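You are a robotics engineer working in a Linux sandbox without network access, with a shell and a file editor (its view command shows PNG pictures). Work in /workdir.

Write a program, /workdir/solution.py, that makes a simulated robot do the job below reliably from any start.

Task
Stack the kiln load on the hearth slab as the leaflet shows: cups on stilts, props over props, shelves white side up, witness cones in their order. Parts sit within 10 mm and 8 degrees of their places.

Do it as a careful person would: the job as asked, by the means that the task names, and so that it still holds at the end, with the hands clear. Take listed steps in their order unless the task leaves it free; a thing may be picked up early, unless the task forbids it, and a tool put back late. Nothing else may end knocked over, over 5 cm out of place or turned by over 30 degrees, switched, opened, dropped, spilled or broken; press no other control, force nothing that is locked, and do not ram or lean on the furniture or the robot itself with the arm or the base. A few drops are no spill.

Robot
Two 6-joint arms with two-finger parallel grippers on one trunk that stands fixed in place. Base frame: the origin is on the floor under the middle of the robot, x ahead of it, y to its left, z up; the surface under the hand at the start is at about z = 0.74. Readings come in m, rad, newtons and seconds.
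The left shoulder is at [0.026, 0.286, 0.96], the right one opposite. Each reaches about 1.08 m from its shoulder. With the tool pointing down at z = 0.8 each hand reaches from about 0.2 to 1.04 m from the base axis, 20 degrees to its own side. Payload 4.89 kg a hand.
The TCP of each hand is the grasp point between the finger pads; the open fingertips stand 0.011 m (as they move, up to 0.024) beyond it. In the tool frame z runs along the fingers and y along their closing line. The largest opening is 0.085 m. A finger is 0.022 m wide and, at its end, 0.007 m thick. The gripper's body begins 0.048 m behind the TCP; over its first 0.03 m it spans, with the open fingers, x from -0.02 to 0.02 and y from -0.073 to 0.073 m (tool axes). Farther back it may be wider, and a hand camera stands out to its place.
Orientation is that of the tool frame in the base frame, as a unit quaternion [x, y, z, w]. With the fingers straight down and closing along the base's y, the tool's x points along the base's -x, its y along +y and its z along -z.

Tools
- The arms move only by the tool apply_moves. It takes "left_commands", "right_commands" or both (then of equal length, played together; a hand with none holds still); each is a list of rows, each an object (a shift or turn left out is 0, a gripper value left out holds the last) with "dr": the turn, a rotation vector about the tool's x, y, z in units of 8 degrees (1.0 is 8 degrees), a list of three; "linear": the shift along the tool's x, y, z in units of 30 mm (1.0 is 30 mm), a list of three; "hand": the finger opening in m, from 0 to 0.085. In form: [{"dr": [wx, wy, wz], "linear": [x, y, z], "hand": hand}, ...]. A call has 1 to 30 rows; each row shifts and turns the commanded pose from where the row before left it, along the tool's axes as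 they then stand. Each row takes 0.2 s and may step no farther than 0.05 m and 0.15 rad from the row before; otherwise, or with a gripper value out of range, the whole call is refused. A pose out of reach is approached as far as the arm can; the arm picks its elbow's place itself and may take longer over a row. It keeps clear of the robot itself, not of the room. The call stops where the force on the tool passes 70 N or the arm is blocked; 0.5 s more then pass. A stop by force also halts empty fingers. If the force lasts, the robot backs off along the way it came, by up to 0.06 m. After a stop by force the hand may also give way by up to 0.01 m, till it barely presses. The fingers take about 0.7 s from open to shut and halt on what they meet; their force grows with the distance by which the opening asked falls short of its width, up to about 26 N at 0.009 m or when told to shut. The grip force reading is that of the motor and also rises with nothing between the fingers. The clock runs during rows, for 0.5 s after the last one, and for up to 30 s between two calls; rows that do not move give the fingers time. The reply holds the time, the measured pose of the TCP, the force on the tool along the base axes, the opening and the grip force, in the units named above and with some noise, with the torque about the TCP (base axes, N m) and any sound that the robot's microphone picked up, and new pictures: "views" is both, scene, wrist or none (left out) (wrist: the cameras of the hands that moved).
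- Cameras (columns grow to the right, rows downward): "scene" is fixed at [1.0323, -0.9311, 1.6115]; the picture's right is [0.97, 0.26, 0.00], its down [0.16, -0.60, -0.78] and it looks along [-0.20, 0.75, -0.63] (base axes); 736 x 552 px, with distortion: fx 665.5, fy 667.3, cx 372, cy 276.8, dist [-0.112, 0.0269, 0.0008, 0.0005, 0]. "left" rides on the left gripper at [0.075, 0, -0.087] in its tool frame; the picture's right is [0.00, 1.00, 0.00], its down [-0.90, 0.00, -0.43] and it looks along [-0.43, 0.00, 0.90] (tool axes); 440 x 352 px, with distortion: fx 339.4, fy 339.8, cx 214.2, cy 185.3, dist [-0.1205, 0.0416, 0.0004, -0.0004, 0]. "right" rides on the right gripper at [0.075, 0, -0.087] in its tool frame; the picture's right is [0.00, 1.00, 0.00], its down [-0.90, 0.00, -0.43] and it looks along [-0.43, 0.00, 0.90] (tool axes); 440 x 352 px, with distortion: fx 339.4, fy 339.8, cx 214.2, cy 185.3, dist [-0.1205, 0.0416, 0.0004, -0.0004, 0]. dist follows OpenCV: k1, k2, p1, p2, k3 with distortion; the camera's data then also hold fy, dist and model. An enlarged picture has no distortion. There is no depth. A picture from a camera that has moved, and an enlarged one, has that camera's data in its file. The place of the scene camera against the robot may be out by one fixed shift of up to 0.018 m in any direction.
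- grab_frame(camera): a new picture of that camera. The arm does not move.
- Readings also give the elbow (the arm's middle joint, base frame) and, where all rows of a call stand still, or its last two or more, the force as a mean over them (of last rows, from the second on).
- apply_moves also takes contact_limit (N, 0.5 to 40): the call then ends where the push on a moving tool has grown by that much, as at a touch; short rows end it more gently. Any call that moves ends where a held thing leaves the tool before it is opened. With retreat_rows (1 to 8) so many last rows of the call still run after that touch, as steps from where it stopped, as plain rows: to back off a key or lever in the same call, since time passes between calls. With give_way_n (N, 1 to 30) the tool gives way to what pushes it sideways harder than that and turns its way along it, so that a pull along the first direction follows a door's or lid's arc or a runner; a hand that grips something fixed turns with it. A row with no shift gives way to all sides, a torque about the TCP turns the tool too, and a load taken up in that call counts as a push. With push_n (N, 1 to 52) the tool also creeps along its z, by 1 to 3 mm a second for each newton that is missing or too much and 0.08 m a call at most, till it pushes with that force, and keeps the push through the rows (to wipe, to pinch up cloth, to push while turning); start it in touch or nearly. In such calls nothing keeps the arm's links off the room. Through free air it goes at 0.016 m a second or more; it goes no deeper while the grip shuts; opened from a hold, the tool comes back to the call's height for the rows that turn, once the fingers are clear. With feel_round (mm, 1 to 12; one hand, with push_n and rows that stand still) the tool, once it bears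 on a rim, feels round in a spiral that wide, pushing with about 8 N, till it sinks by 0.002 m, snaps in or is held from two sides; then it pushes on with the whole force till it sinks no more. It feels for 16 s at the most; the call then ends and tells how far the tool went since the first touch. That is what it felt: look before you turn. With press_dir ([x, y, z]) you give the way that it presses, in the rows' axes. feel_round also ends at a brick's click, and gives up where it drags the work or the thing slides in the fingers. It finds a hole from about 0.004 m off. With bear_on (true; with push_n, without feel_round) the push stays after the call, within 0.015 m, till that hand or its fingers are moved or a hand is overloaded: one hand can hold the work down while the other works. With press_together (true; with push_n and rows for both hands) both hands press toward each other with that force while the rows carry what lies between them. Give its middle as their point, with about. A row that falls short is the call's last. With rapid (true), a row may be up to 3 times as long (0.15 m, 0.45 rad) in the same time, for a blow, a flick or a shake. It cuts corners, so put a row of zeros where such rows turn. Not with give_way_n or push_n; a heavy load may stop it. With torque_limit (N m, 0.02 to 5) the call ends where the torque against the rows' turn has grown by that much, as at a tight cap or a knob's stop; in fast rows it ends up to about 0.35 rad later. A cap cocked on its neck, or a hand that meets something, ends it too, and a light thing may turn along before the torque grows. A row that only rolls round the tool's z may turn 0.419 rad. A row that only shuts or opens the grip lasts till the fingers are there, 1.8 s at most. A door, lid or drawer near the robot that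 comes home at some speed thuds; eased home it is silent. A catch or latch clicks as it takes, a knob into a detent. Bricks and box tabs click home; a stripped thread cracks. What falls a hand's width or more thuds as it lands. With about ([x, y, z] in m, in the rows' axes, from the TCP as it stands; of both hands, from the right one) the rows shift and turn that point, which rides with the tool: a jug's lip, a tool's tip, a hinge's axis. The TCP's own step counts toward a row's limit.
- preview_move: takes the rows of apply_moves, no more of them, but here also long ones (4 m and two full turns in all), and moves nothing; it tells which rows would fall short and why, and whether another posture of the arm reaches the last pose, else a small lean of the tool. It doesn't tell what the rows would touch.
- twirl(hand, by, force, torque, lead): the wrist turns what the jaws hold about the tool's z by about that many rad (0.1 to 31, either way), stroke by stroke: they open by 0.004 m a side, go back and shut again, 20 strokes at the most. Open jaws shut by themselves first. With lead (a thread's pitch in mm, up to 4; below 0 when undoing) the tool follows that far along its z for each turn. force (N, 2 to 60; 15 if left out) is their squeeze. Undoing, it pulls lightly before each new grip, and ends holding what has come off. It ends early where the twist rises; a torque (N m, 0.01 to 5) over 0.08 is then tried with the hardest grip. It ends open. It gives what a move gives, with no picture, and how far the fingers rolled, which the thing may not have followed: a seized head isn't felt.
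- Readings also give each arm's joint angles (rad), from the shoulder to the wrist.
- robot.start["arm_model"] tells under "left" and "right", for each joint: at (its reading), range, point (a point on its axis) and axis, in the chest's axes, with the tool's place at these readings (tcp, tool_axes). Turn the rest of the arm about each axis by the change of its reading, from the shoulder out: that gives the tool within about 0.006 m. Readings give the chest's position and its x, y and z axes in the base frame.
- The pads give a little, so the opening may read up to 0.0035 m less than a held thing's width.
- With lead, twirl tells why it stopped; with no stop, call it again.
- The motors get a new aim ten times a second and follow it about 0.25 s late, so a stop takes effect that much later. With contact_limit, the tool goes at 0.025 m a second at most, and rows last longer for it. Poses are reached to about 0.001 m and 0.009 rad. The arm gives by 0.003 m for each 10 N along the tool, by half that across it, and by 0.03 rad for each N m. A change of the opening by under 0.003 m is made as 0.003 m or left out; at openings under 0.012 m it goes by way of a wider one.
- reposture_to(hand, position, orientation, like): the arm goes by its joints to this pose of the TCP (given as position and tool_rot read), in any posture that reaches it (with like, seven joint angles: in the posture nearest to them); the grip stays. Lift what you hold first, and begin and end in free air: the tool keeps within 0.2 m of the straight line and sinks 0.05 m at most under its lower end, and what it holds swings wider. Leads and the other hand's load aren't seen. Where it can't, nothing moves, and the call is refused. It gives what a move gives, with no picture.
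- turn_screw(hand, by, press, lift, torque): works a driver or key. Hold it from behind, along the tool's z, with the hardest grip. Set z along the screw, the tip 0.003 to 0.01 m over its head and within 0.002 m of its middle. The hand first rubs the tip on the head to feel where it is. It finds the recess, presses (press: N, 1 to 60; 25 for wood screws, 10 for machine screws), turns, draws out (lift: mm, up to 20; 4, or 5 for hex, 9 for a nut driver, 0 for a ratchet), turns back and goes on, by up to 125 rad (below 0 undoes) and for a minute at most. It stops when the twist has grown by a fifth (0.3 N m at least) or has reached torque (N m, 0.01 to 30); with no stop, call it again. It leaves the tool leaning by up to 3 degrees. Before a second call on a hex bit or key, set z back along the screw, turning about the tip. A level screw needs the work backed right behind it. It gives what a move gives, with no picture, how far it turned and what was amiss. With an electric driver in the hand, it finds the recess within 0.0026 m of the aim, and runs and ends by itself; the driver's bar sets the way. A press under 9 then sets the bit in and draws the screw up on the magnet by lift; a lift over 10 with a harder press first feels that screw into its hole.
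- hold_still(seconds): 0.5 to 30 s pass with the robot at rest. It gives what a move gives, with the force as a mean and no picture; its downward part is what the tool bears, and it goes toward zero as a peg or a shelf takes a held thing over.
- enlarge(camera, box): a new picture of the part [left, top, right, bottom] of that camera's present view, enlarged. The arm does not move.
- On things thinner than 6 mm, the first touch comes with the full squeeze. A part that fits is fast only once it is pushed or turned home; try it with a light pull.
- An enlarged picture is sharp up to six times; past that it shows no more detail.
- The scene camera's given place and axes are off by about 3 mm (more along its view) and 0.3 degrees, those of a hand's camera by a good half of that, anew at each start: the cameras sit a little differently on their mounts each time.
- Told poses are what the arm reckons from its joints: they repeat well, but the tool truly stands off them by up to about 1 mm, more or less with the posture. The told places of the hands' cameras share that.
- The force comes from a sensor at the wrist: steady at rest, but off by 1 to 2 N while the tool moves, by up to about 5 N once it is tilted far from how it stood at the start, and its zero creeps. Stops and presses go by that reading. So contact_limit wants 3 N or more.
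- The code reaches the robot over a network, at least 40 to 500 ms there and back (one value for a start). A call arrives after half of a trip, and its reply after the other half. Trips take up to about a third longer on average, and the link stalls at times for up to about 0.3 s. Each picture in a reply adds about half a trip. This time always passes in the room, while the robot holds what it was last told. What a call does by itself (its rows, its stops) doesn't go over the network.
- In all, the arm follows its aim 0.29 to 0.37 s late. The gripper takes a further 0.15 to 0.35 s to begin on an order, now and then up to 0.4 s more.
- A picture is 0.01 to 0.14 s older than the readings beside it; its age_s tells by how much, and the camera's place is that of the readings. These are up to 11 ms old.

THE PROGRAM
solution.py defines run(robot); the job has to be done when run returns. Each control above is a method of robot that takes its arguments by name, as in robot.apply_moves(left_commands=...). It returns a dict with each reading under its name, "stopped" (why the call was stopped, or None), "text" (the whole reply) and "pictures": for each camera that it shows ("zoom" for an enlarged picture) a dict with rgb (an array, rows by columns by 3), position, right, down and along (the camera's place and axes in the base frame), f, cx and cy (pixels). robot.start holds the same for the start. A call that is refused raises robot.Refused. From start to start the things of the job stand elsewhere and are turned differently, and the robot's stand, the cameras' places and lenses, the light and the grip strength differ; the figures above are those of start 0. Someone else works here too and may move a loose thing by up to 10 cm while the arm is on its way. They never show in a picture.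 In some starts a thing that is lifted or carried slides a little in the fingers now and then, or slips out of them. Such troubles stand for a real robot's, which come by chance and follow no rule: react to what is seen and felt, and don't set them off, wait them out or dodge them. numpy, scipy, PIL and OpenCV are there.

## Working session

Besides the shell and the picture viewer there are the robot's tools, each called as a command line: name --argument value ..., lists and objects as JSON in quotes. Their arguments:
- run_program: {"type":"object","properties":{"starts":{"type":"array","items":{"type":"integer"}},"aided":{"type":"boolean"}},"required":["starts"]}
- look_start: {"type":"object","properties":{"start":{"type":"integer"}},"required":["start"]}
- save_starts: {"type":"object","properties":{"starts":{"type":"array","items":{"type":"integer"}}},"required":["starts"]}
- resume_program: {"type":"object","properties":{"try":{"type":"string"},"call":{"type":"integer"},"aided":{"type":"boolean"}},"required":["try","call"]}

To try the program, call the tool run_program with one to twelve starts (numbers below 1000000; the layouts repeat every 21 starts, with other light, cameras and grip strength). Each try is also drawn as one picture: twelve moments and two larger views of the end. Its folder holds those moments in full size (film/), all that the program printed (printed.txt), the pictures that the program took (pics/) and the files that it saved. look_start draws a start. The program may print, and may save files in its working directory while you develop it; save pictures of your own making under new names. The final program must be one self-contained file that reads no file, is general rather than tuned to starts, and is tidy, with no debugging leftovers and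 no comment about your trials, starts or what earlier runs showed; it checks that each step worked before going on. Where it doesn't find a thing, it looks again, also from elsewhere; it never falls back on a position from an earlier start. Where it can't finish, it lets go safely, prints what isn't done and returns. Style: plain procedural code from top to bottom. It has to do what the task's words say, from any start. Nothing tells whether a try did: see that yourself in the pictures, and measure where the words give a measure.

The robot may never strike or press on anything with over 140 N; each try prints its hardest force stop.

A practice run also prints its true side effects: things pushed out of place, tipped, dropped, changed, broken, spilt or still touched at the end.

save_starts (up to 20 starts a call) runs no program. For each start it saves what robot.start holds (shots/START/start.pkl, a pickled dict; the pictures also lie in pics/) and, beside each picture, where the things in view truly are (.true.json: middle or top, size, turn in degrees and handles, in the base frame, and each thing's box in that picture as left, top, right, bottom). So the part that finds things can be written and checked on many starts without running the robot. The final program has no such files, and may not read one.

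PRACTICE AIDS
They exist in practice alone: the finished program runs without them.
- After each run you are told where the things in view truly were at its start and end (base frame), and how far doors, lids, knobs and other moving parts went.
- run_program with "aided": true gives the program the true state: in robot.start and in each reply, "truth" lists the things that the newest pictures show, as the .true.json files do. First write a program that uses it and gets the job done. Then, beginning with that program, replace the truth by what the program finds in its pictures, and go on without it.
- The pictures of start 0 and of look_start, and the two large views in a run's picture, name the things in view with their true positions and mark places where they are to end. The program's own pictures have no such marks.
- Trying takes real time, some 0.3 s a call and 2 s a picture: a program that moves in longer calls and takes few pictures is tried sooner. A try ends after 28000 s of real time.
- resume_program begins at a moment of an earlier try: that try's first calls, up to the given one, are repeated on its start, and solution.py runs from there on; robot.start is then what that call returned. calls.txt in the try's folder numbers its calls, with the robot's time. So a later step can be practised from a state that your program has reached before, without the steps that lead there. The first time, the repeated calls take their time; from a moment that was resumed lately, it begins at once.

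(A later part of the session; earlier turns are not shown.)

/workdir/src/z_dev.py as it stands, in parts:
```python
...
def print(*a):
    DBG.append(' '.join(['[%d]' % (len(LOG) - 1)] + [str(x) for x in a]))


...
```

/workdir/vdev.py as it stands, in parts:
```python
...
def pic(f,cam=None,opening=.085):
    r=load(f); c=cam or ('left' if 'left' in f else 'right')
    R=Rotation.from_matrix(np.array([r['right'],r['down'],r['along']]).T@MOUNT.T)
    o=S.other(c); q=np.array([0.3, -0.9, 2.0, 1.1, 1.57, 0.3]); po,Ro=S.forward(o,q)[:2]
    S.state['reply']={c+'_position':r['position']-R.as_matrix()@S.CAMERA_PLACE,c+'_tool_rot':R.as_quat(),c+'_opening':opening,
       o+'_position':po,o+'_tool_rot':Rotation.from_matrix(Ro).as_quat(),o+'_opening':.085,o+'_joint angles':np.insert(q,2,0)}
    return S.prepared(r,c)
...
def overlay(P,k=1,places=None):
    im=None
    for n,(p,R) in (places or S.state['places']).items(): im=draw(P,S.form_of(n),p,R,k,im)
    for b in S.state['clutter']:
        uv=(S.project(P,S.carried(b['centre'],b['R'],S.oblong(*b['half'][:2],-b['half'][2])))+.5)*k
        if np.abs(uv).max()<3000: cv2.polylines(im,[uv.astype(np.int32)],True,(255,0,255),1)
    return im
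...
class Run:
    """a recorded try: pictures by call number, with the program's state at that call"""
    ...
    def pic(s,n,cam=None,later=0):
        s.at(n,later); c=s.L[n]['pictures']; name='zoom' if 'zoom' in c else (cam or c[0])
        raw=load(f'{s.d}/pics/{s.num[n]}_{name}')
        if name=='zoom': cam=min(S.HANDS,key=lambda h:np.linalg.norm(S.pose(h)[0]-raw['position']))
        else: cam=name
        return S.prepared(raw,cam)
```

```bash
cd /workdir && cat src/g_do.py; cat ev.py; cat ev2.py; cat vdev.py
```

```text
# ---------------------------------------------------------------- measuring from close by

IN_HAND = np.array([0.001, 0.0003, 0.001, 0.003, 0.06, 0.003])
SHELF_IN_HAND = np.array([0.01, 0.002, 0.01, 0.05, 0.15, 0.05])
ON_RIM = np.array([0.004, 0.004, 0.0, 0.05, 0.05, 0.05])


def look_closely(hand, name, sure=0.4):
    """Measures where a thing in front of the hand's camera stands. Tells whether it is there."""
    p, R, quality, _ = measured(name, [picture_of(hand)])
    if kind(name) in ('cone', 'stilt', 'holder') and quality > 0.3:
        zoom = enlarged(hand, carried(p, R, form_of(name)['rough']))
        p, R, quality, _ = settled(name, p, R, [zoom], thing_bodies([name]), 0.001, upright(R), contrast=0.25)
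    print('  look %.2f' % quality, (p - state['places'][name][0]) * 1000, np.degrees(turn_vector(R @ state['places'][name][1].T)))  #D
    if quality > sure:
        note_place(name, p, R)
    return quality > sure


def look_at_held(hand):
    """Measures whether the thing has slid or turned in the fingers."""
    name, *grip = state['held'][hand]
    tool, form = pose(hand), form_of(name)
    p, R = joined(*tool, *grip)
    if name in SHELVES:
        pictures = view(other(hand), p, 0.36, 55, -10, ())
        at, axes, quality, _ = fit(form, None, p, R, pictures, SHELF_IN_HAND, (), 0.005, tool[1])
    else:
        picture = picture_of(hand)
        fits = [fit(form, KINDS[name][1], p - slide * UP, R, [dict(picture, free=picture['inside'])], IN_HAND, (), 0.0015, tool[1])
                for slide in np.arange(0, 0.03, 0.003)]
        at, axes, quality, _ = max(fits, key=lambda option: option[2] + 0.2 * (option is fits[0]))
    slid = np.linalg.norm(at - p) > 0.003 or np.linalg.norm(turn_vector(axes @ R.T)) > 0.06
    print('  held %.2f' % quality, slid, (at - p) @ tool[1] * 1000, np.degrees(turn_vector(axes @ R.T)) @ tool[1], 'open %.1f' % (1000 * opening(hand)))  #D
    if quality > 0.4 and (slid or name in SHELVES):
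        state['held'][hand] = (name, *joined(*inverted(*tool), at, axes))


# ---------------------------------------------------------------- taking

def set_grip(hand, width):
    return send(hand, [{'hand': float(np.clip(width, 0, WIDEST))}] + [{}] * 4)


def grips(hand, name):
    """Whether the fingers stand as they do round this thing."""
    width, _, _, squeeze, _ = GRIPS[kind(name)]
    return width - squeeze + 0.0015 < opening(hand) < width + 0.003


def approach(plan):
    """Goes to where the hand sees the thing from close by, and gives the plan for where it truly stands."""
    name, hand = plan['name'], plan['hand']
    park(other(hand))
    for _ in range(3):
        travel(hand, backed_off(hand, plan['stance'], plan['back'], 0.07, plan['width']), plan['width'], views='wrist')
        if not look_closely(hand, name):
            forget(name)
            raise RuntimeError('the %s is not where it was' % name)
        earlier = plan
        plan = cramped_plan(name, plan) if 'trial' in plan else best_plan(name, plan['goal'], state['places'], hand)
        if plan['blockers'] or plan['cost'] == np.inf:
            raise RuntimeError('the way to the %s is not free' % name)
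        if max(np.abs(a - b).max() / limit for a, b, limit in zip(plan['stance'], earlier['stance'], (0.012, 0.15))) < 1:
            break
    else:
        travel(hand, backed_off(hand, plan['stance'], plan['back'], 0.07, plan['width']), plan['width'])
    return plan


def take(plan):
    name, hand, (p, R, _) = plan['name'], plan['hand'], plan['stance']
    width, _, _, squeeze, _ = GRIPS[kind(name)]
    shift_to(hand, p + 0.05 * plan['back'], R, views='wrist')
    at, _, quality, _ = measured(name, [picture_of(hand)])
    print('  again %.2f' % quality, 1000 * (at - state['places'][name][0]))  #D
    if quality < 0.25 or np.linalg.norm(at - state['places'][name][0]) > 0.005:
        forget(name)
        raise RuntimeError('the %s has moved' % name)
    shift_to(hand, p, R, 0.005, contact_limit=8)
    missed_by = (p - pose(hand)[0]) @ R * [1, 0, 1]
    set_grip(hand, width - squeeze)
    print('  grip %.1f %.1f' % (1000 * opening(hand), reading(hand, 'grip_force')), (pose(hand)[0] - p) @ R * 1000)  #D
    if not grips(hand, name):
        set_grip(hand, plan['width'])
        raise RuntimeError('the fingers missed the ' + name)
    at, axes = inverted(*plan['grasp'])
    state['held'][hand] = (name, at + missed_by, axes)
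    places = state['places']
    state['riders'] = {part: joined(*inverted(*places[name]), *places.pop(part)) for part in seated_in(name, places)}
    forget(name)
    if 'trial' in plan:
        shift_to(hand, p + 0.006 * UP, R, 0.003)
        shift_to(hand, p + 0.006 * UP + 0.055 * plan['back'], R, 0.005)
        back_off(hand, plan['back'], 0.04)
    else:
        back_off(hand, UP, 0.02)


# ---------------------------------------------------------------- setting down

# A cone's way into its socket: its lean toward one corner (degrees), that corner's shift outward, and its depth.
WAY_IN = np.array([[16, -0.0035, -0.003], [16, -0.0035, 0.0013], [16, -0.0025, 0.002], [16, 0.0011, 0.0022],
                   [6, 0.0011, 0.0025], [0, 0.0007, 0.003], [0, 0.0007, 0.007]])


def stance_for(hand, goal):
    """The best pose of the tool that puts the held thing at the goal, or None where there is no room for any."""
    name, *grip = state['held'][hand]
    folds = form_of(name)['folds'] or 36
    grasp = joined(0, about(2, 2 * np.pi * np.arange(folds) / folds), *inverted(*grip))
    p, R, flipped, cost, blocked = stances(hand, name, goal, grasp, *surroundings(hand, name, state['places']), 0.001,
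                                           is_socket(name, goal))
    cost = np.where(blocked.any(-1), np.inf, cost + 0.4 * np.linalg.norm(R - pose(hand)[1], axis=(1, 2)))
    return (p[cost.argmin()], R[cost.argmin()], flipped) if cost.min() < np.inf else None


def resting_place(hand):
    """A free place on the table for the held thing."""
    for spot, turn in product(islice(free_spots(pose(hand)[0]), 12), (0.0, np.pi / 2, np.pi, -np.pi / 2)):
        if stance_for(hand, (spot, about(2, turn))):
            return spot, about(2, turn)
    raise RuntimeError('there is no room to put the %s down' % state['held'][hand][0])


def downward(hand, millimetres):
    return [{'linear': list(pose(hand)[1].T @ -UP / 30)}] * millimetres


def touch_down(hand, p, R):
    """Lowers the tool through that pose till the held thing touches. Gives how far above the pose that was."""
    shift_to(hand, p + 0.02 * UP, R)
    if not straight(hand, p + 0.004 * UP, R, 0.004, contact_limit=6)['stopped']:
        send(hand, downward(hand, 10), contact_limit=3)
    still_holding(hand)
    return pose(hand)[0][2] - p[2]


def still_holding(hand):
    if not grips(hand, state['held'][hand][0]):
        raise RuntimeError('the %s has left the fingers' % state['held'][hand][0])


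def sight_on_rim(hand):
    """Measures the holder and the held cone, which rests on it, in one picture. Gives the tool's pose that has
    the cone's foot in the mouth of its socket."""
    name, *grip = state['held'][hand]
    tool, top = pose(hand), form_of('holder')['height']
    p, R = joined(*tool, *grip)
    holder = state['places']['holder']
    zoom = enlarged(hand, np.concatenate([carried(p, R, form_of(name)['rough']), carried(*holder, oblong(0.043, 0.0135, top))]))
    others = [body_of(name, p, R)] + thing_bodies(['holder'])
    *holder, sure, _ = fit(form_of('holder'), 'terracotta', *holder, [zoom], RESTING + [0, 0, 0.0005, 0, 0, 0], others, 0.002)
    p[2] = holder[0][2] + top
    p, R, quality, _ = fit(form_of(name), KINDS[name][1], p, R, [dict(zoom, free=zoom['inside'])], ON_RIM, (), 0.002)
    socket = joined(*holder, np.r_[np.subtract(LOAD[name], LOAD['holder'])[:2], top], np.eye(3))
    turns = socket[1] @ about(2, np.radians([0, 120, 240]))
    turn = turns[np.einsum('nij,ij->n', turns, R).argmax()] @ R.T
    print('   rim %.2f %.2f' % (sure, quality), 'holder', (holder[0] - state['places']['holder'][0]) * 1000, 'cone', (p - joined(*tool, *grip)[0]) * 1000, 'to go', (socket[0] - p) * 1000, np.degrees(turn_vector(turn)))  #D
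    if min(sure, quality) < 0.3:
        raise RuntimeError('the %s does not show over its socket' % name)
    note_place('holder', np.r_[holder[0][:2], state['places']['holder'][0][2]], holder[1])
    state['held'][hand] = (name, *joined(*inverted(*tool), p, R))
    return socket[0] + turn @ (tool[0] - p), turn @ tool[1]


def lead_in(hand, p, R):
    """From the tool's pose at the socket's mouth: leans the cone, dips one corner in, draws that into the socket's
    corner, rights the cone and lowers it till the fingers are just over the holder. Tells whether it went freely."""
    foot, axes = joined(p, R, *state['held'][hand][1:])
    deepest = np.clip(carried(p, R, np.concatenate(finger_ends(opening(hand))))[:, 2].min() - foot[2] - 0.001, 0.003, 0.007)
    ways = []
    for corner in carried(foot, axes, ring(CONE_FOOT, 0, 3)):
        out = unit(corner - foot)
        turns = turn_matrix(np.radians(WAY_IN[:, :1]) * np.cross(UP, out))
        points = corner + WAY_IN[:, 1:2] * out - np.minimum(WAY_IN[:, 2:], deepest) * UP + turns @ (p - corner)
        q, ok = inverse(hand, points[3], turns[3] @ R)
        ways.append((ok * arm_gap(hand, q, gripper_balls(opening(hand)), obstacles(hand)), list(zip(points, turns @ R))))
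    way = max(ways, key=lambda option: option[0])[1]
    print('   ways', np.array([w[0] for w in ways]) * 1000, 'deepest %.1f' % (1000 * deepest))  #D
    lifted = (pose(hand)[0] + 0.004 * UP, pose(hand)[1])
    checked(send(hand, rows_between(*pose(hand), *lifted, 0.002) + rows_between(*lifted, *way[0], 0.002, 0.05)))
    print('   start', (pose(hand)[0] - way[0][0]) * 1000)  #D
    rows = [row for a, b in zip([pose(hand)] + way[1:], way[1:]) for row in rows_between(*a, *b, 0.0015, 0.035)]
    stopped = send(hand, rows, contact_limit=4)['stopped']
    print('   end', len(rows), (pose(hand)[0] - way[-1][0]) * 1000, reading(hand, 'force'))  #D
    return not stopped


def insert(hand, p, R):
    """Sets a cone on the rim beside its socket, measures it there, and leads it in."""
    p = p + SOCKET_DEPTH * UP
    for _ in range(3):
        high = touch_down(hand, p + 0.0035 * unit(R[:, 0] * [1, 1, 0]), R)
        print('   level %.1f' % (1000 * high))  #D
        if not -0.0045 < high < 0.008:
            raise RuntimeError('the cone did not meet the holder')
        p, R = sight_on_rim(hand)
        if lead_in(hand, p, R):
            return still_holding(hand)
        shift_to(hand, pose(hand)[0] + 0.015 * UP, step=0.004)
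    raise RuntimeError('the cone does not go into its socket')


def let_go(hand, level):
    """Opens the fingers round a thing that rests at that level, and draws them back."""
    name, *grip = state['held'].pop(hand)
    p, R = joined(*pose(hand), *grip)
    place = state['places'][name] = (np.r_[p[:2], level], about(2, heading(R[:, 0])))
    state['places'].update({part: joined(*place, *seat) for part, seat in state['riders'].items()})
    set_grip(hand, open_width(name))
    back_off(hand, -pose(hand)[1][:, 2], 0.06, views='wrist')


def set_down(hand, goal):
    name = state['held'][hand][0]
    for look in (True, False):
        stance = stance_for(hand, goal)
        if stance is None:
            raise RuntimeError('the hand has no room to set the %s down' % name)
        if look:
            travel(hand, backed_off(hand, stance, UP, 0.025), views=None if name in SHELVES else 'wrist')
            look_at_held(hand)
        elif np.abs(stance[1] - pose(hand)[1]).max() > 0.2:
            travel(hand, backed_off(hand, stance, UP, 0.025))
    if is_socket(name, goal):
        insert(hand, *stance[:2])
    else:
        high = touch_down(hand, *stance[:2])
        print('  down %.1f' % (high * 1000), (pose(hand)[0] - stance[0])[:2] * 1000, reading(hand, 'force'))  #D
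        if not -0.005 < high < 0.008:
            raise RuntimeError('the %s did not come to rest where it should' % name)
    let_go(hand, goal[0][2])
    if is_socket(name, goal):
        look_closely(hand, 'holder')
    if not look_closely(other(hand) if name in SHELVES else hand, name):
        forget(name)
        raise RuntimeError('the %s does not stand where it was set down' % name)
    print('  off', (state['places'][name][0] - goal[0]) @ goal[1] * 1000, np.degrees(heading((goal[1].T @ state['places'][name][1])[:, 0])).round(1))  #D


# ---------------------------------------------------------------- the job

def get_clear():
    """After a trouble: notes what has left the fingers, and takes both hands off whatever may be near them."""
    for hand in HANDS:
        if hand in state['held'] and not grips(hand, state['held'][hand][0]):
            name, *grip = state['held'].pop(hand)
            state['lost'].update(dict.fromkeys([name, *state['riders']], joined(*pose(hand), *grip)))
        for zones, way in (([], UP if hand in state['held'] else -pose(hand)[1][:, 2]), (unsafe_zones(), UP)):
            state['unknown'] = zones
            if arm_gap(hand, joints(hand), hand_balls(hand), obstacles(hand)) < 0.015:
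                back_off(hand, way, 0.02)


def advance(name, setbacks):
    """One move toward the step that sets this part in its place."""
    if state['held']:
        state['unknown'] = []
        (hand, (part, *_)), = state['held'].items()
        goal = goal_of(name, state['places'])
        direct = part == name and (setbacks < 3 or name in SHELVES) and stance_for(hand, goal)
        set_down(hand, goal if direct else resting_place(hand))
    elif unseen():
        take_stock()
        if unseen():
            raise RuntimeError('the %s was not found' % unseen()[0])
        return
    else:
        plan = next_plan(name)
        print(plan['name'], plan['hand'], '%.1f' % plan['cost'], 'tilt %.0f' % np.degrees(np.arccos(-plan['stance'][1][2, 2] * 0.99999)), 'aside' if not plan['goal'] or plan['goal'][0][2] < 0.75 else '', plan.get('gaps', ''))  #D
        plan = approach(plan)
        take(plan)
        set_down(plan['hand'], plan['goal'] or resting_place(plan['hand']))
    if in_place(name, state['places']) and (not to_do() or to_do()[0] in SHELVES):
        take_stock()


def attempt(action, *arguments):
    """Runs an action, and tells whether it went through."""
    try:
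        action(*arguments)
        return True
    except (RuntimeError, state['robot'].Refused) as trouble:
        print('Trouble:', trouble)
        return False


def run(robot):
    state.update({'robot': robot, 'places': {}, 'held': {}, 'clutter': [], 'unknown': [], 'grey': {}, 'lens': {},
                  'shunned': {hand: [] for hand in HANDS},
                  'mount': {hand: np.zeros(6) for hand in HANDS}, 'table end': 0.2, 'lost': {}, 'riders': {}})
    noted(robot.start)
    if attempt(get_to_know):
        stack()


def stack():
    setbacks, moves = dict.fromkeys(LOAD, 0), 0
    while to_do() and moves < 70 and max(setbacks.values()) < 6:
        name, moves = to_do()[0], moves + 1
        if not attempt(advance, name, setbacks[name]):
            setbacks[name] += 1
            attempt(get_clear)
    for hand in HANDS:
        attempt(park, hand)
    print('Not done: ' + ', '.join(to_do()) if to_do() else 'The load is stacked.')
import sys,glob,pickle,numpy as np
def events(d):
    L=pickle.load(open(d+'/log.pkl','rb'))
    return L
if __name__=='__main__':
    d=glob.glob('/workdir/runs/%s_start%s'%(sys.argv[1],sys.argv[2]))[0]
    a,b=(int(sys.argv[3]),int(sys.argv[4])) if len(sys.argv)>3 else (0,9999)
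    for l in open(d+'/dbg.txt'):
        if l.startswith('['):
            n=int(l[1:l.index(']')])
        if a<=n<=b: print(l.rstrip()[:230])
import sys,glob,pickle,numpy as np
from scipy.spatial.transform import Rotation
np.set_printoptions(precision=1,suppress=True,linewidth=200)
def events(d):
    L=pickle.load(open(d+'/log.pkl','rb')); known=[]; out=[]; last=None; rel={}
    for n,r in enumerate(L):
        if 'right_position' in r: last=r
        T=r.get('truth') or []
        held={h:v[0] for h,v in r['state'].get('held',{}).items()}
        for h in ('left','right'):
            if h not in held or 'right_position' not in r:
                if h not in held: rel.pop(h,None)
                continue
            p=np.array(r[h+'_position']); R=Rotation.from_quat(r[h+'_tool_rot']).as_matrix()
            key=held[h].split()[-1]
            C=[t for t in T if key in t['name'] and np.linalg.norm(t['centre']-p)<0.11]
            if C:
                t=min(C,key=lambda t:np.linalg.norm(t['centre']-p)); x=(t['centre']-p)@R*1000
                if h in rel and rel[h][0]==held[h] and np.linalg.norm(x-rel[h][1])>2.5: out.append(f'{n} t={r["t"]} {held[h]} slid {x-rel[h][1]} base {R@(x-rel[h][1])} tilt {t["tilt"]} open {r[h+"_opening"]}')
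                rel[h]=(held[h],x)
        used=set()
        new=[]
        for t in T:
            c=np.array(t['centre']); K=[k for k in range(len(known)) if known[k]['name']==t['name'] and np.linalg.norm(c-known[k]['centre'])<0.0025 and abs(known[k]['tilt']-t['tilt'])<4 and k not in used]
            if K: used.add(K[0])
            else: new.append(t)
        for t in new:
            c=np.array(t['centre']); K=[k for k in range(len(known)) if known[k]['name']==t['name'] and k not in used]
            total={'tall kiln prop':3,'short kiln prop':3,'witness cone':3,'kiln stilt':2,'chalky espresso cup':2,'kiln shelf':2}.get(t['name'],1)
            near=any(np.linalg.norm(c-last[h+'_position'])<0.11 and held[h].split()[-1] in t['name'] for h in held)
            if sum(k['name']==t['name'] for k in known)<total and not near: known.append(t); used.add(len(known)-1); continue
            if not K: continue
            k=min(K,key=lambda k:np.linalg.norm(c-known[k]['centre'])-0.5*known[k].get('near',0))
            if not near and not known[k].get('near'): out.append(f'{n} t={last["t"]} {t["name"]} moved {known[k]["centre"]} -> {t["centre"]} yaw {known[k]["yaw"]}->{t["yaw"]} tilt {t["tilt"]}')
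            known[k]=dict(t,near=near); used.add(k)
        for k in used:
            if not held: known[k]['near']=False
        if r.get('stopped') and 'as much' not in r['stopped']: out.append(f'{n} t={r["t"]} {held} '+r['stopped'][:70])
        for l in r.get('text','').split('\n'):
            if any(w in l for w in('sound','thud','leant','click','heard')): out.append(f'{n} '+l[:150])
    return out
if __name__=='__main__':
    for d in sorted(glob.glob('/workdir/runs/%s_start%s'%(sys.argv[1],sys.argv[2] if len(sys.argv)>2 else '*'))):
        print(d[-11:]); print('\n'.join('   '+e for e in events(d)))
import sys; sys.path.insert(0,'/workdir')
from dev import *
import solution as S
from scipy.spatial.transform import Rotation
MOUNT=np.array([[0,1,0],[-.9028,0,-.43],[-.43,0,.9028]]).T
def reset(): S.state.update(places={},clutter=[],grey={},mount={h:np.zeros(6) for h in S.HANDS},held={},lens={},unknown=[],lost={},riders={},shunned={h:[] for h in S.HANDS},**{'table end':0.141})
reset()
def pic(f,cam=None,opening=.085):
    r=load(f); c=cam or ('left' if 'left' in f else 'right')
    R=Rotation.from_matrix(np.array([r['right'],r['down'],r['along']]).T@MOUNT.T)
    o=S.other(c); q=np.array([0.3, -0.9, 2.0, 1.1, 1.57, 0.3]); po,Ro=S.forward(o,q)[:2]
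    S.state['reply']={c+'_position':r['position']-R.as_matrix()@S.CAMERA_PLACE,c+'_tool_rot':R.as_quat(),c+'_opening':opening,
       o+'_position':po,o+'_tool_rot':Rotation.from_matrix(Ro).as_quat(),o+'_opening':.085,o+'_joint angles':np.insert(q,2,0)}
    return S.prepared(r,c)
def logged(d,n,cam):
    """picture of call n in a recorded try"""
    L=pickle.load(open(d+'/log.pkl','rb')); S.state['reply']=L[n]
    f=glob.glob(f'{d}/pics/{n:03d}_*.png'); f=[x for x in f if cam in x or 'zoom' in x][0]
    return S.prepared(load(f),cam)
def draw(P,form,p,R,k=2,im=None,col=(0,255,255)):
    if im is None: im=cv2.resize(P['rgb'].astype(np.uint8),None,fx=k,fy=k,interpolation=cv2.INTER_CUBIC)
    pts,n,o=S.edge_points(form,p,R,P)
    for u,v in (S.project(P,S.carried(p,R,pts))+.5)*k-.5:
        if abs(u)<1e4 and abs(v)<1e4: cv2.circle(im,(int(round(u)),int(round(v))),1 if k>1.5 else 0,col,-1)
    return im
def overlay(P,k=1,places=None):
    im=None
    for n,(p,R) in (places or S.state['places']).items(): im=draw(P,S.form_of(n),p,R,k,im)
    for b in S.state['clutter']:
        uv=(S.project(P,S.carried(b['centre'],b['R'],S.oblong(*b['half'][:2],-b['half'][2])))+.5)*k
        if np.abs(uv).max()<3000: cv2.polylines(im,[uv.astype(np.int32)],True,(255,0,255),1)
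    return im
def yaw(R): return np.degrees(np.arctan2(R[1,0],R[0,0]))
def old_survey(s):
    d=glob.glob(f'/workdir/runs/0[01][09]_start{s}')[0]
    return [pic(f) for f in sorted(glob.glob(d+'/pics/*.png')) if 'scene' not in f and '000_' not in f]
TN={'slab':'hearth slab','tall prop':'tall kiln prop','short prop':'short kiln prop','stilt':'kiln stilt','cup':'chalky espresso cup','shelf':'kiln shelf','holder':'cone holder','cone':'witness cone'}
def terr(s,kind,p,R):
    c=p+R[:,2]*S.SHAPES[kind]['height']/2
    T=[t for t in truth(s) if t['name']==TN.get(kind)]
    if not T: return None
    t=min(T,key=lambda t:np.linalg.norm(c-t['centre'])); f=S.SHAPES[kind]['folds']
    y=yaw(R) if kind!='shelf' else np.degrees(S.heading(R[:,2]))
    return np.linalg.norm((c-t['centre'])[:2])*1000, (S.wrap(y-t['yaw'],360/(f if kind!='shelf' else 1)) if f else 0)
def recorded(d,upto=999):
    """all whole pictures of a recorded try, in order"""
    L=pickle.load(open(d+'/log.pkl','rb')); out=[]
    for n,r in enumerate(L[:upto]):
        for cam in r.get('pictures',[]):
            if cam in ('left','right'):
                S.state['reply']=r; out.append(S.prepared(load(f'{d}/pics/{n:03d}_{cam}'),cam))
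    return out
def survey(s):
    reset(); d=glob.glob(f'/workdir/runs/02[45]_start{s+21}')[0]
    L=pickle.load(open(d+'/log.pkl','rb')); F=sorted(glob.glob(d+'/pics/*_right.png'))[1:]; R=[r for r in L[1:] if r.get('pictures')]
    out=[]
    for f,r in zip(F,R): S.state['reply']=r; out.append(S.prepared(load(f),'right'))
    return out
class Run:
    """a recorded try: pictures by call number, with the program's state at that call"""
    def __init__(s,d):
        s.d=glob.glob(f'/workdir/runs/{d}*')[0]; s.L=pickle.load(open(s.d+'/log.pkl','rb'))
        F=sorted(glob.glob(s.d+'/pics/*.png')); nums=sorted({os.path.basename(f).split('_')[0] for f in F},key=int)
        s.num=dict(zip([n for n,r in enumerate(s.L) if r.get('pictures')],nums))
    def at(s,n,later=0):
        import copy
        S.state.update(copy.deepcopy(s.L[min(n+later,len(s.L)-1)]['state']))
        k=n
        while 'right_position' not in s.L[k]: k-=1
        S.state['reply']=s.L[k]
    def pic(s,n,cam=None,later=0):
        s.at(n,later); c=s.L[n]['pictures']; name='zoom' if 'zoom' in c else (cam or c[0])
        raw=load(f'{s.d}/pics/{s.num[n]}_{name}')
        if name=='zoom': cam=min(S.HANDS,key=lambda h:np.linalg.norm(S.pose(h)[0]-raw['position']))
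        else: cam=name
        return S.prepared(raw,cam)
```

```bash
cd /workdir && python3 ev.py 038 91; python3 ev2.py 038 91; ls runs/038_start91 | head; ls runs | tail -30
```

```text
[21] first stilt right 1.9 tilt 45
[23]   look 0.69 [ 2.5  2.3 -0. ] [-0.  0. 16.]
[24]   again 0.75 [ 0.6 -0.4  0. ]
[26]   grip 33.6 33.4 [0.8 0.3 0.7]
[29]   held 0.72 False [-0.8  0.4 -0.8] [ 0.  -0.5 -0. ] open 33.6
[32]   down 0.1 [0.2 0.4] [ 0.4 -1.4  1.1]
[35]   look 0.67 [-1.3  0.7  0. ] [ 0. -0.  2.]
[35]   off [-1.5 -0.2  0. ] 121.8
[35] second stilt right 1.3 tilt 12
[37]   look 0.87 [0.9 0.1 0. ] [-0. -0. -4.]
[38]   again 0.82 [0.  0.1 0. ]
[40]   grip 33.2 33.6 [-0.4  0.1 -0.2]
[42]    !! call 42 TEST DROP second stilt []
[42] Trouble: a move was stopped: TEST DROP second stilt
[46]    found second stilt sightings 0.77 [590.6  86.2 746.5] tilt 0
[46]    looked 0 []
[46] second stilt right 1.3 tilt 12
[48]   look 0.86 [ 0.8  0.6 -0. ] [-0. -0. -2.]
[49]   again 0.86 [-0.2 -0.   0. ]
[51]   grip 33.2 34.1 [ 0.1 -0.4  0.7]
[53]   held 0.62 False [-0.4 -0.4  0.4] [ 0.  -0.8 -0. ] open 33.2
[56]   down 0.2 [-0.2 -0. ] [ 0.3 -0.8  1.1]
[59]   look 0.78 [ 0.  -0.5  0. ] [-0. -0. -0.]
[59]   off [ 0.2 -0.7  0. ] -119.8
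[59] blue cup right 0.0 tilt 0
[60]   look 0.76 [-0.3  0.2  0. ] [-0. -0. -0.]
[61]   again 0.69 [-0.  -0.4  0. ]
[63]   grip 48.1 16.6 [ 0.1  0.2 -0.9]
[65]    !! call 65 TEST DROP blue cup []
[65] Trouble: a move was stopped: TEST DROP blue cup
[69]    check first stilt 0.26 1.00 [ 0.1 -1.2 -0. ]
[69]    check second short prop 0.79 1.00 [ 1.7  4.1 -0. ]
[69]    found blue cup sightings 0.63 [750.6 138.4 761. ] tilt 0
[69]    looked 0 []
[69] blue cup right 3.2 tilt 45
[70]   look 0.34 [ 2.1 -0.1  0. ] [-0. -0.  0.]
[70] Trouble: the blue cup is not where it was
[74]    check first stilt 0.29 1.00 [ 0.5 -1.7 -0. ]
[74]    found blue cup sightings 0.55 [750.8 137.8 761. ] tilt 0
[74]    looked 0 []
[74] third tall prop right 0.0 tilt 0 aside
[75]   look 0.81 [1.2 0.4 0. ] [0. 0. 0.]
[76]   again 0.81 [-0.2  0.2  0. ]
[78]   grip 26.0 39.2 [-0.4  0.1 -0.5]
[80]    !! call 80 TEST DROP third tall prop []
[80] Trouble: a move was stopped: TEST DROP third tall prop
[84]    check slab 0.39 0.45 [ 0.1  0.8 -0. ]
[84]    check first stilt 0.00 0.51 [-1.7  3.1 -0. ]
[84]    found third tall prop sightings 0.86 [497.2  62.5 772.5] tilt 0
[84]    looked 0 []
[84] blue cup right 1.3 tilt 0
[85]   look 0.38 [-0.6  2.4 -0. ] [ 0. -0. -0.]
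[85] Trouble: the blue cup is not where it was
[89]    check first stilt 0.28 1.00 [ 0.2 -1.3 -0. ]
[89]    check holder 0.49 0.44 [ 0.6 -0.5 -0. ]
[89]    found blue cup sightings 0.55 [750.4 138.1 761. ] tilt 0
[89]    looked 0 []
[89] blue cup right 1.3 tilt 0
[90]   look 0.39 [-0.1  2.3 -0. ] [ 0. -0.  0.]
[90] Trouble: the blue cup is not where it was
[94]    check first stilt 0.26 1.00 [ 0.7 -1.5 -0. ]
[94]    check holder 0.46 0.45 [ 0.4  0.  -0. ]
[94]    found blue cup sightings 0.53 [750.5 138.8 761. ] tilt 0
[94]    looked 0 []
[94] blue cup right 1.3 tilt 0
[95]   look 0.37 [ 1.8 -1.7 -0. ] [ 0. -0.  0.]
[95] Trouble: the blue cup is not where it was
[97] Not done: blue cup, green cup, first tall prop, second tall prop, third tall prop, first shelf, holder, yellow cone, pink cone, purple cone, first short prop, second short prop, third short prop, second shelf, dish
[98] cpu 83.3
038_start91
   42 t=158.8 second stilt slid [14.1 -0.9 68.7] base [ -0.6  -0.7 -70.1] tilt 0 open 0.0456
   42 t=158.8 {'right': 'second stilt'} TEST DROP second stilt
   65 t=220.9 short kiln prop moved [0.767, 0.186, 0.765] -> [0.769, 0.19, 0.765] yaw -90.0->-83.0 tilt 0
   65 t=220.9 kiln stilt moved [0.78, 0.063, 0.777] -> [0.785, 0.048, 0.776] yaw -165.0->-176.0 tilt 0
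   65 t=220.9 {'right': 'blue cup'} TEST DROP blue cup
   80 t=297.8 third tall prop slid [-57.5  34.4  29.2] base [ 62.8  23.9 -28.8] tilt 0 open 0.0376
   80 t=297.8 {'right': 'third tall prop'} TEST DROP third tall prop
calls.txt
dbg.txt
film
film.png
log.pkl
pics
printed.txt
solution.py
025_start41
026_start1
027_start2
028_start2
029_start1
030_start1
031_start42
031_start44
031_start46
031_start47
031_start48
031_start58
031_start60
031_start61
032_start2
033_start65
033_start66
033_start67
033_start68
033_start69
033_start70
033_start71
033_start72
033_start73
033_start74
033_start75
033_start76
038_start84
038_start91
038_start94
```

```bash
cd /workdir && python3 - <<'E'
from vdev import *
r=Run('038_start91')
ims=[]
for n in (66,67,68,69,70,85):
    if r.L[n].get('pictures'):
        P=r.pic(n,later=1 if n<70 else 0); 
        pl=dict(r.L[70]['state']['places'])
        ims.append(overlay(P,1.3,pl))
print(len(ims))
for t in r.L[69]['truth']: 
    if 'cup' in t['name'] or 'stilt' in t['name']: print(t)
print(r.L[70]['state']['places']['blue cup'], r.L[70]['state']['places']['first stilt'])
while len(ims)<6: ims.append(ims[-1]*0)
Image.fromarray(np.vstack([np.hstack(ims[:3]),np.hstack(ims[3:6])])).save('tmp/v.png')
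E
```

```text
5
{'name': 'kiln stilt', 'centre': [0.841, 0.002, 0.776], 'size': [0.034, 0.034, 0.013], 'yaw': 77.0, 'tilt': 0, 'foot_top_z': [0.77, 0.783]}
{'name': 'chalky espresso cup', 'centre': [0.753, 0.14, 0.761], 'size': [0.05, 0.048, 0.042], 'yaw': -95.0, 'tilt': 180, 'foot_top_z': [0.74, 0.782]}
{'name': 'kiln stilt', 'centre': [0.785, 0.048, 0.776], 'size': [0.034, 0.034, 0.013], 'yaw': -176.0, 'tilt': 0, 'foot_top_z': [0.77, 0.783]}
{'name': 'chalky espresso cup', 'centre': [0.636, -0.076, 0.761], 'size': [0.05, 0.048, 0.042], 'yaw': -38.0, 'tilt': 0, 'foot_top_z': [0.74, 0.782]}
(array([0.8, 0.1, 0.7]), array([[-0.1,  1. ,  0. ],
       [-1. , -0.1,  0. ],
       [ 0. , -0. ,  1. ]])) (array([0.8, 0.1, 0.8]), array([[ 0.2, -1. , -0. ],
       [ 1. ,  0.2, -0. ],
       [ 0. ,  0. ,  1. ]]))
```

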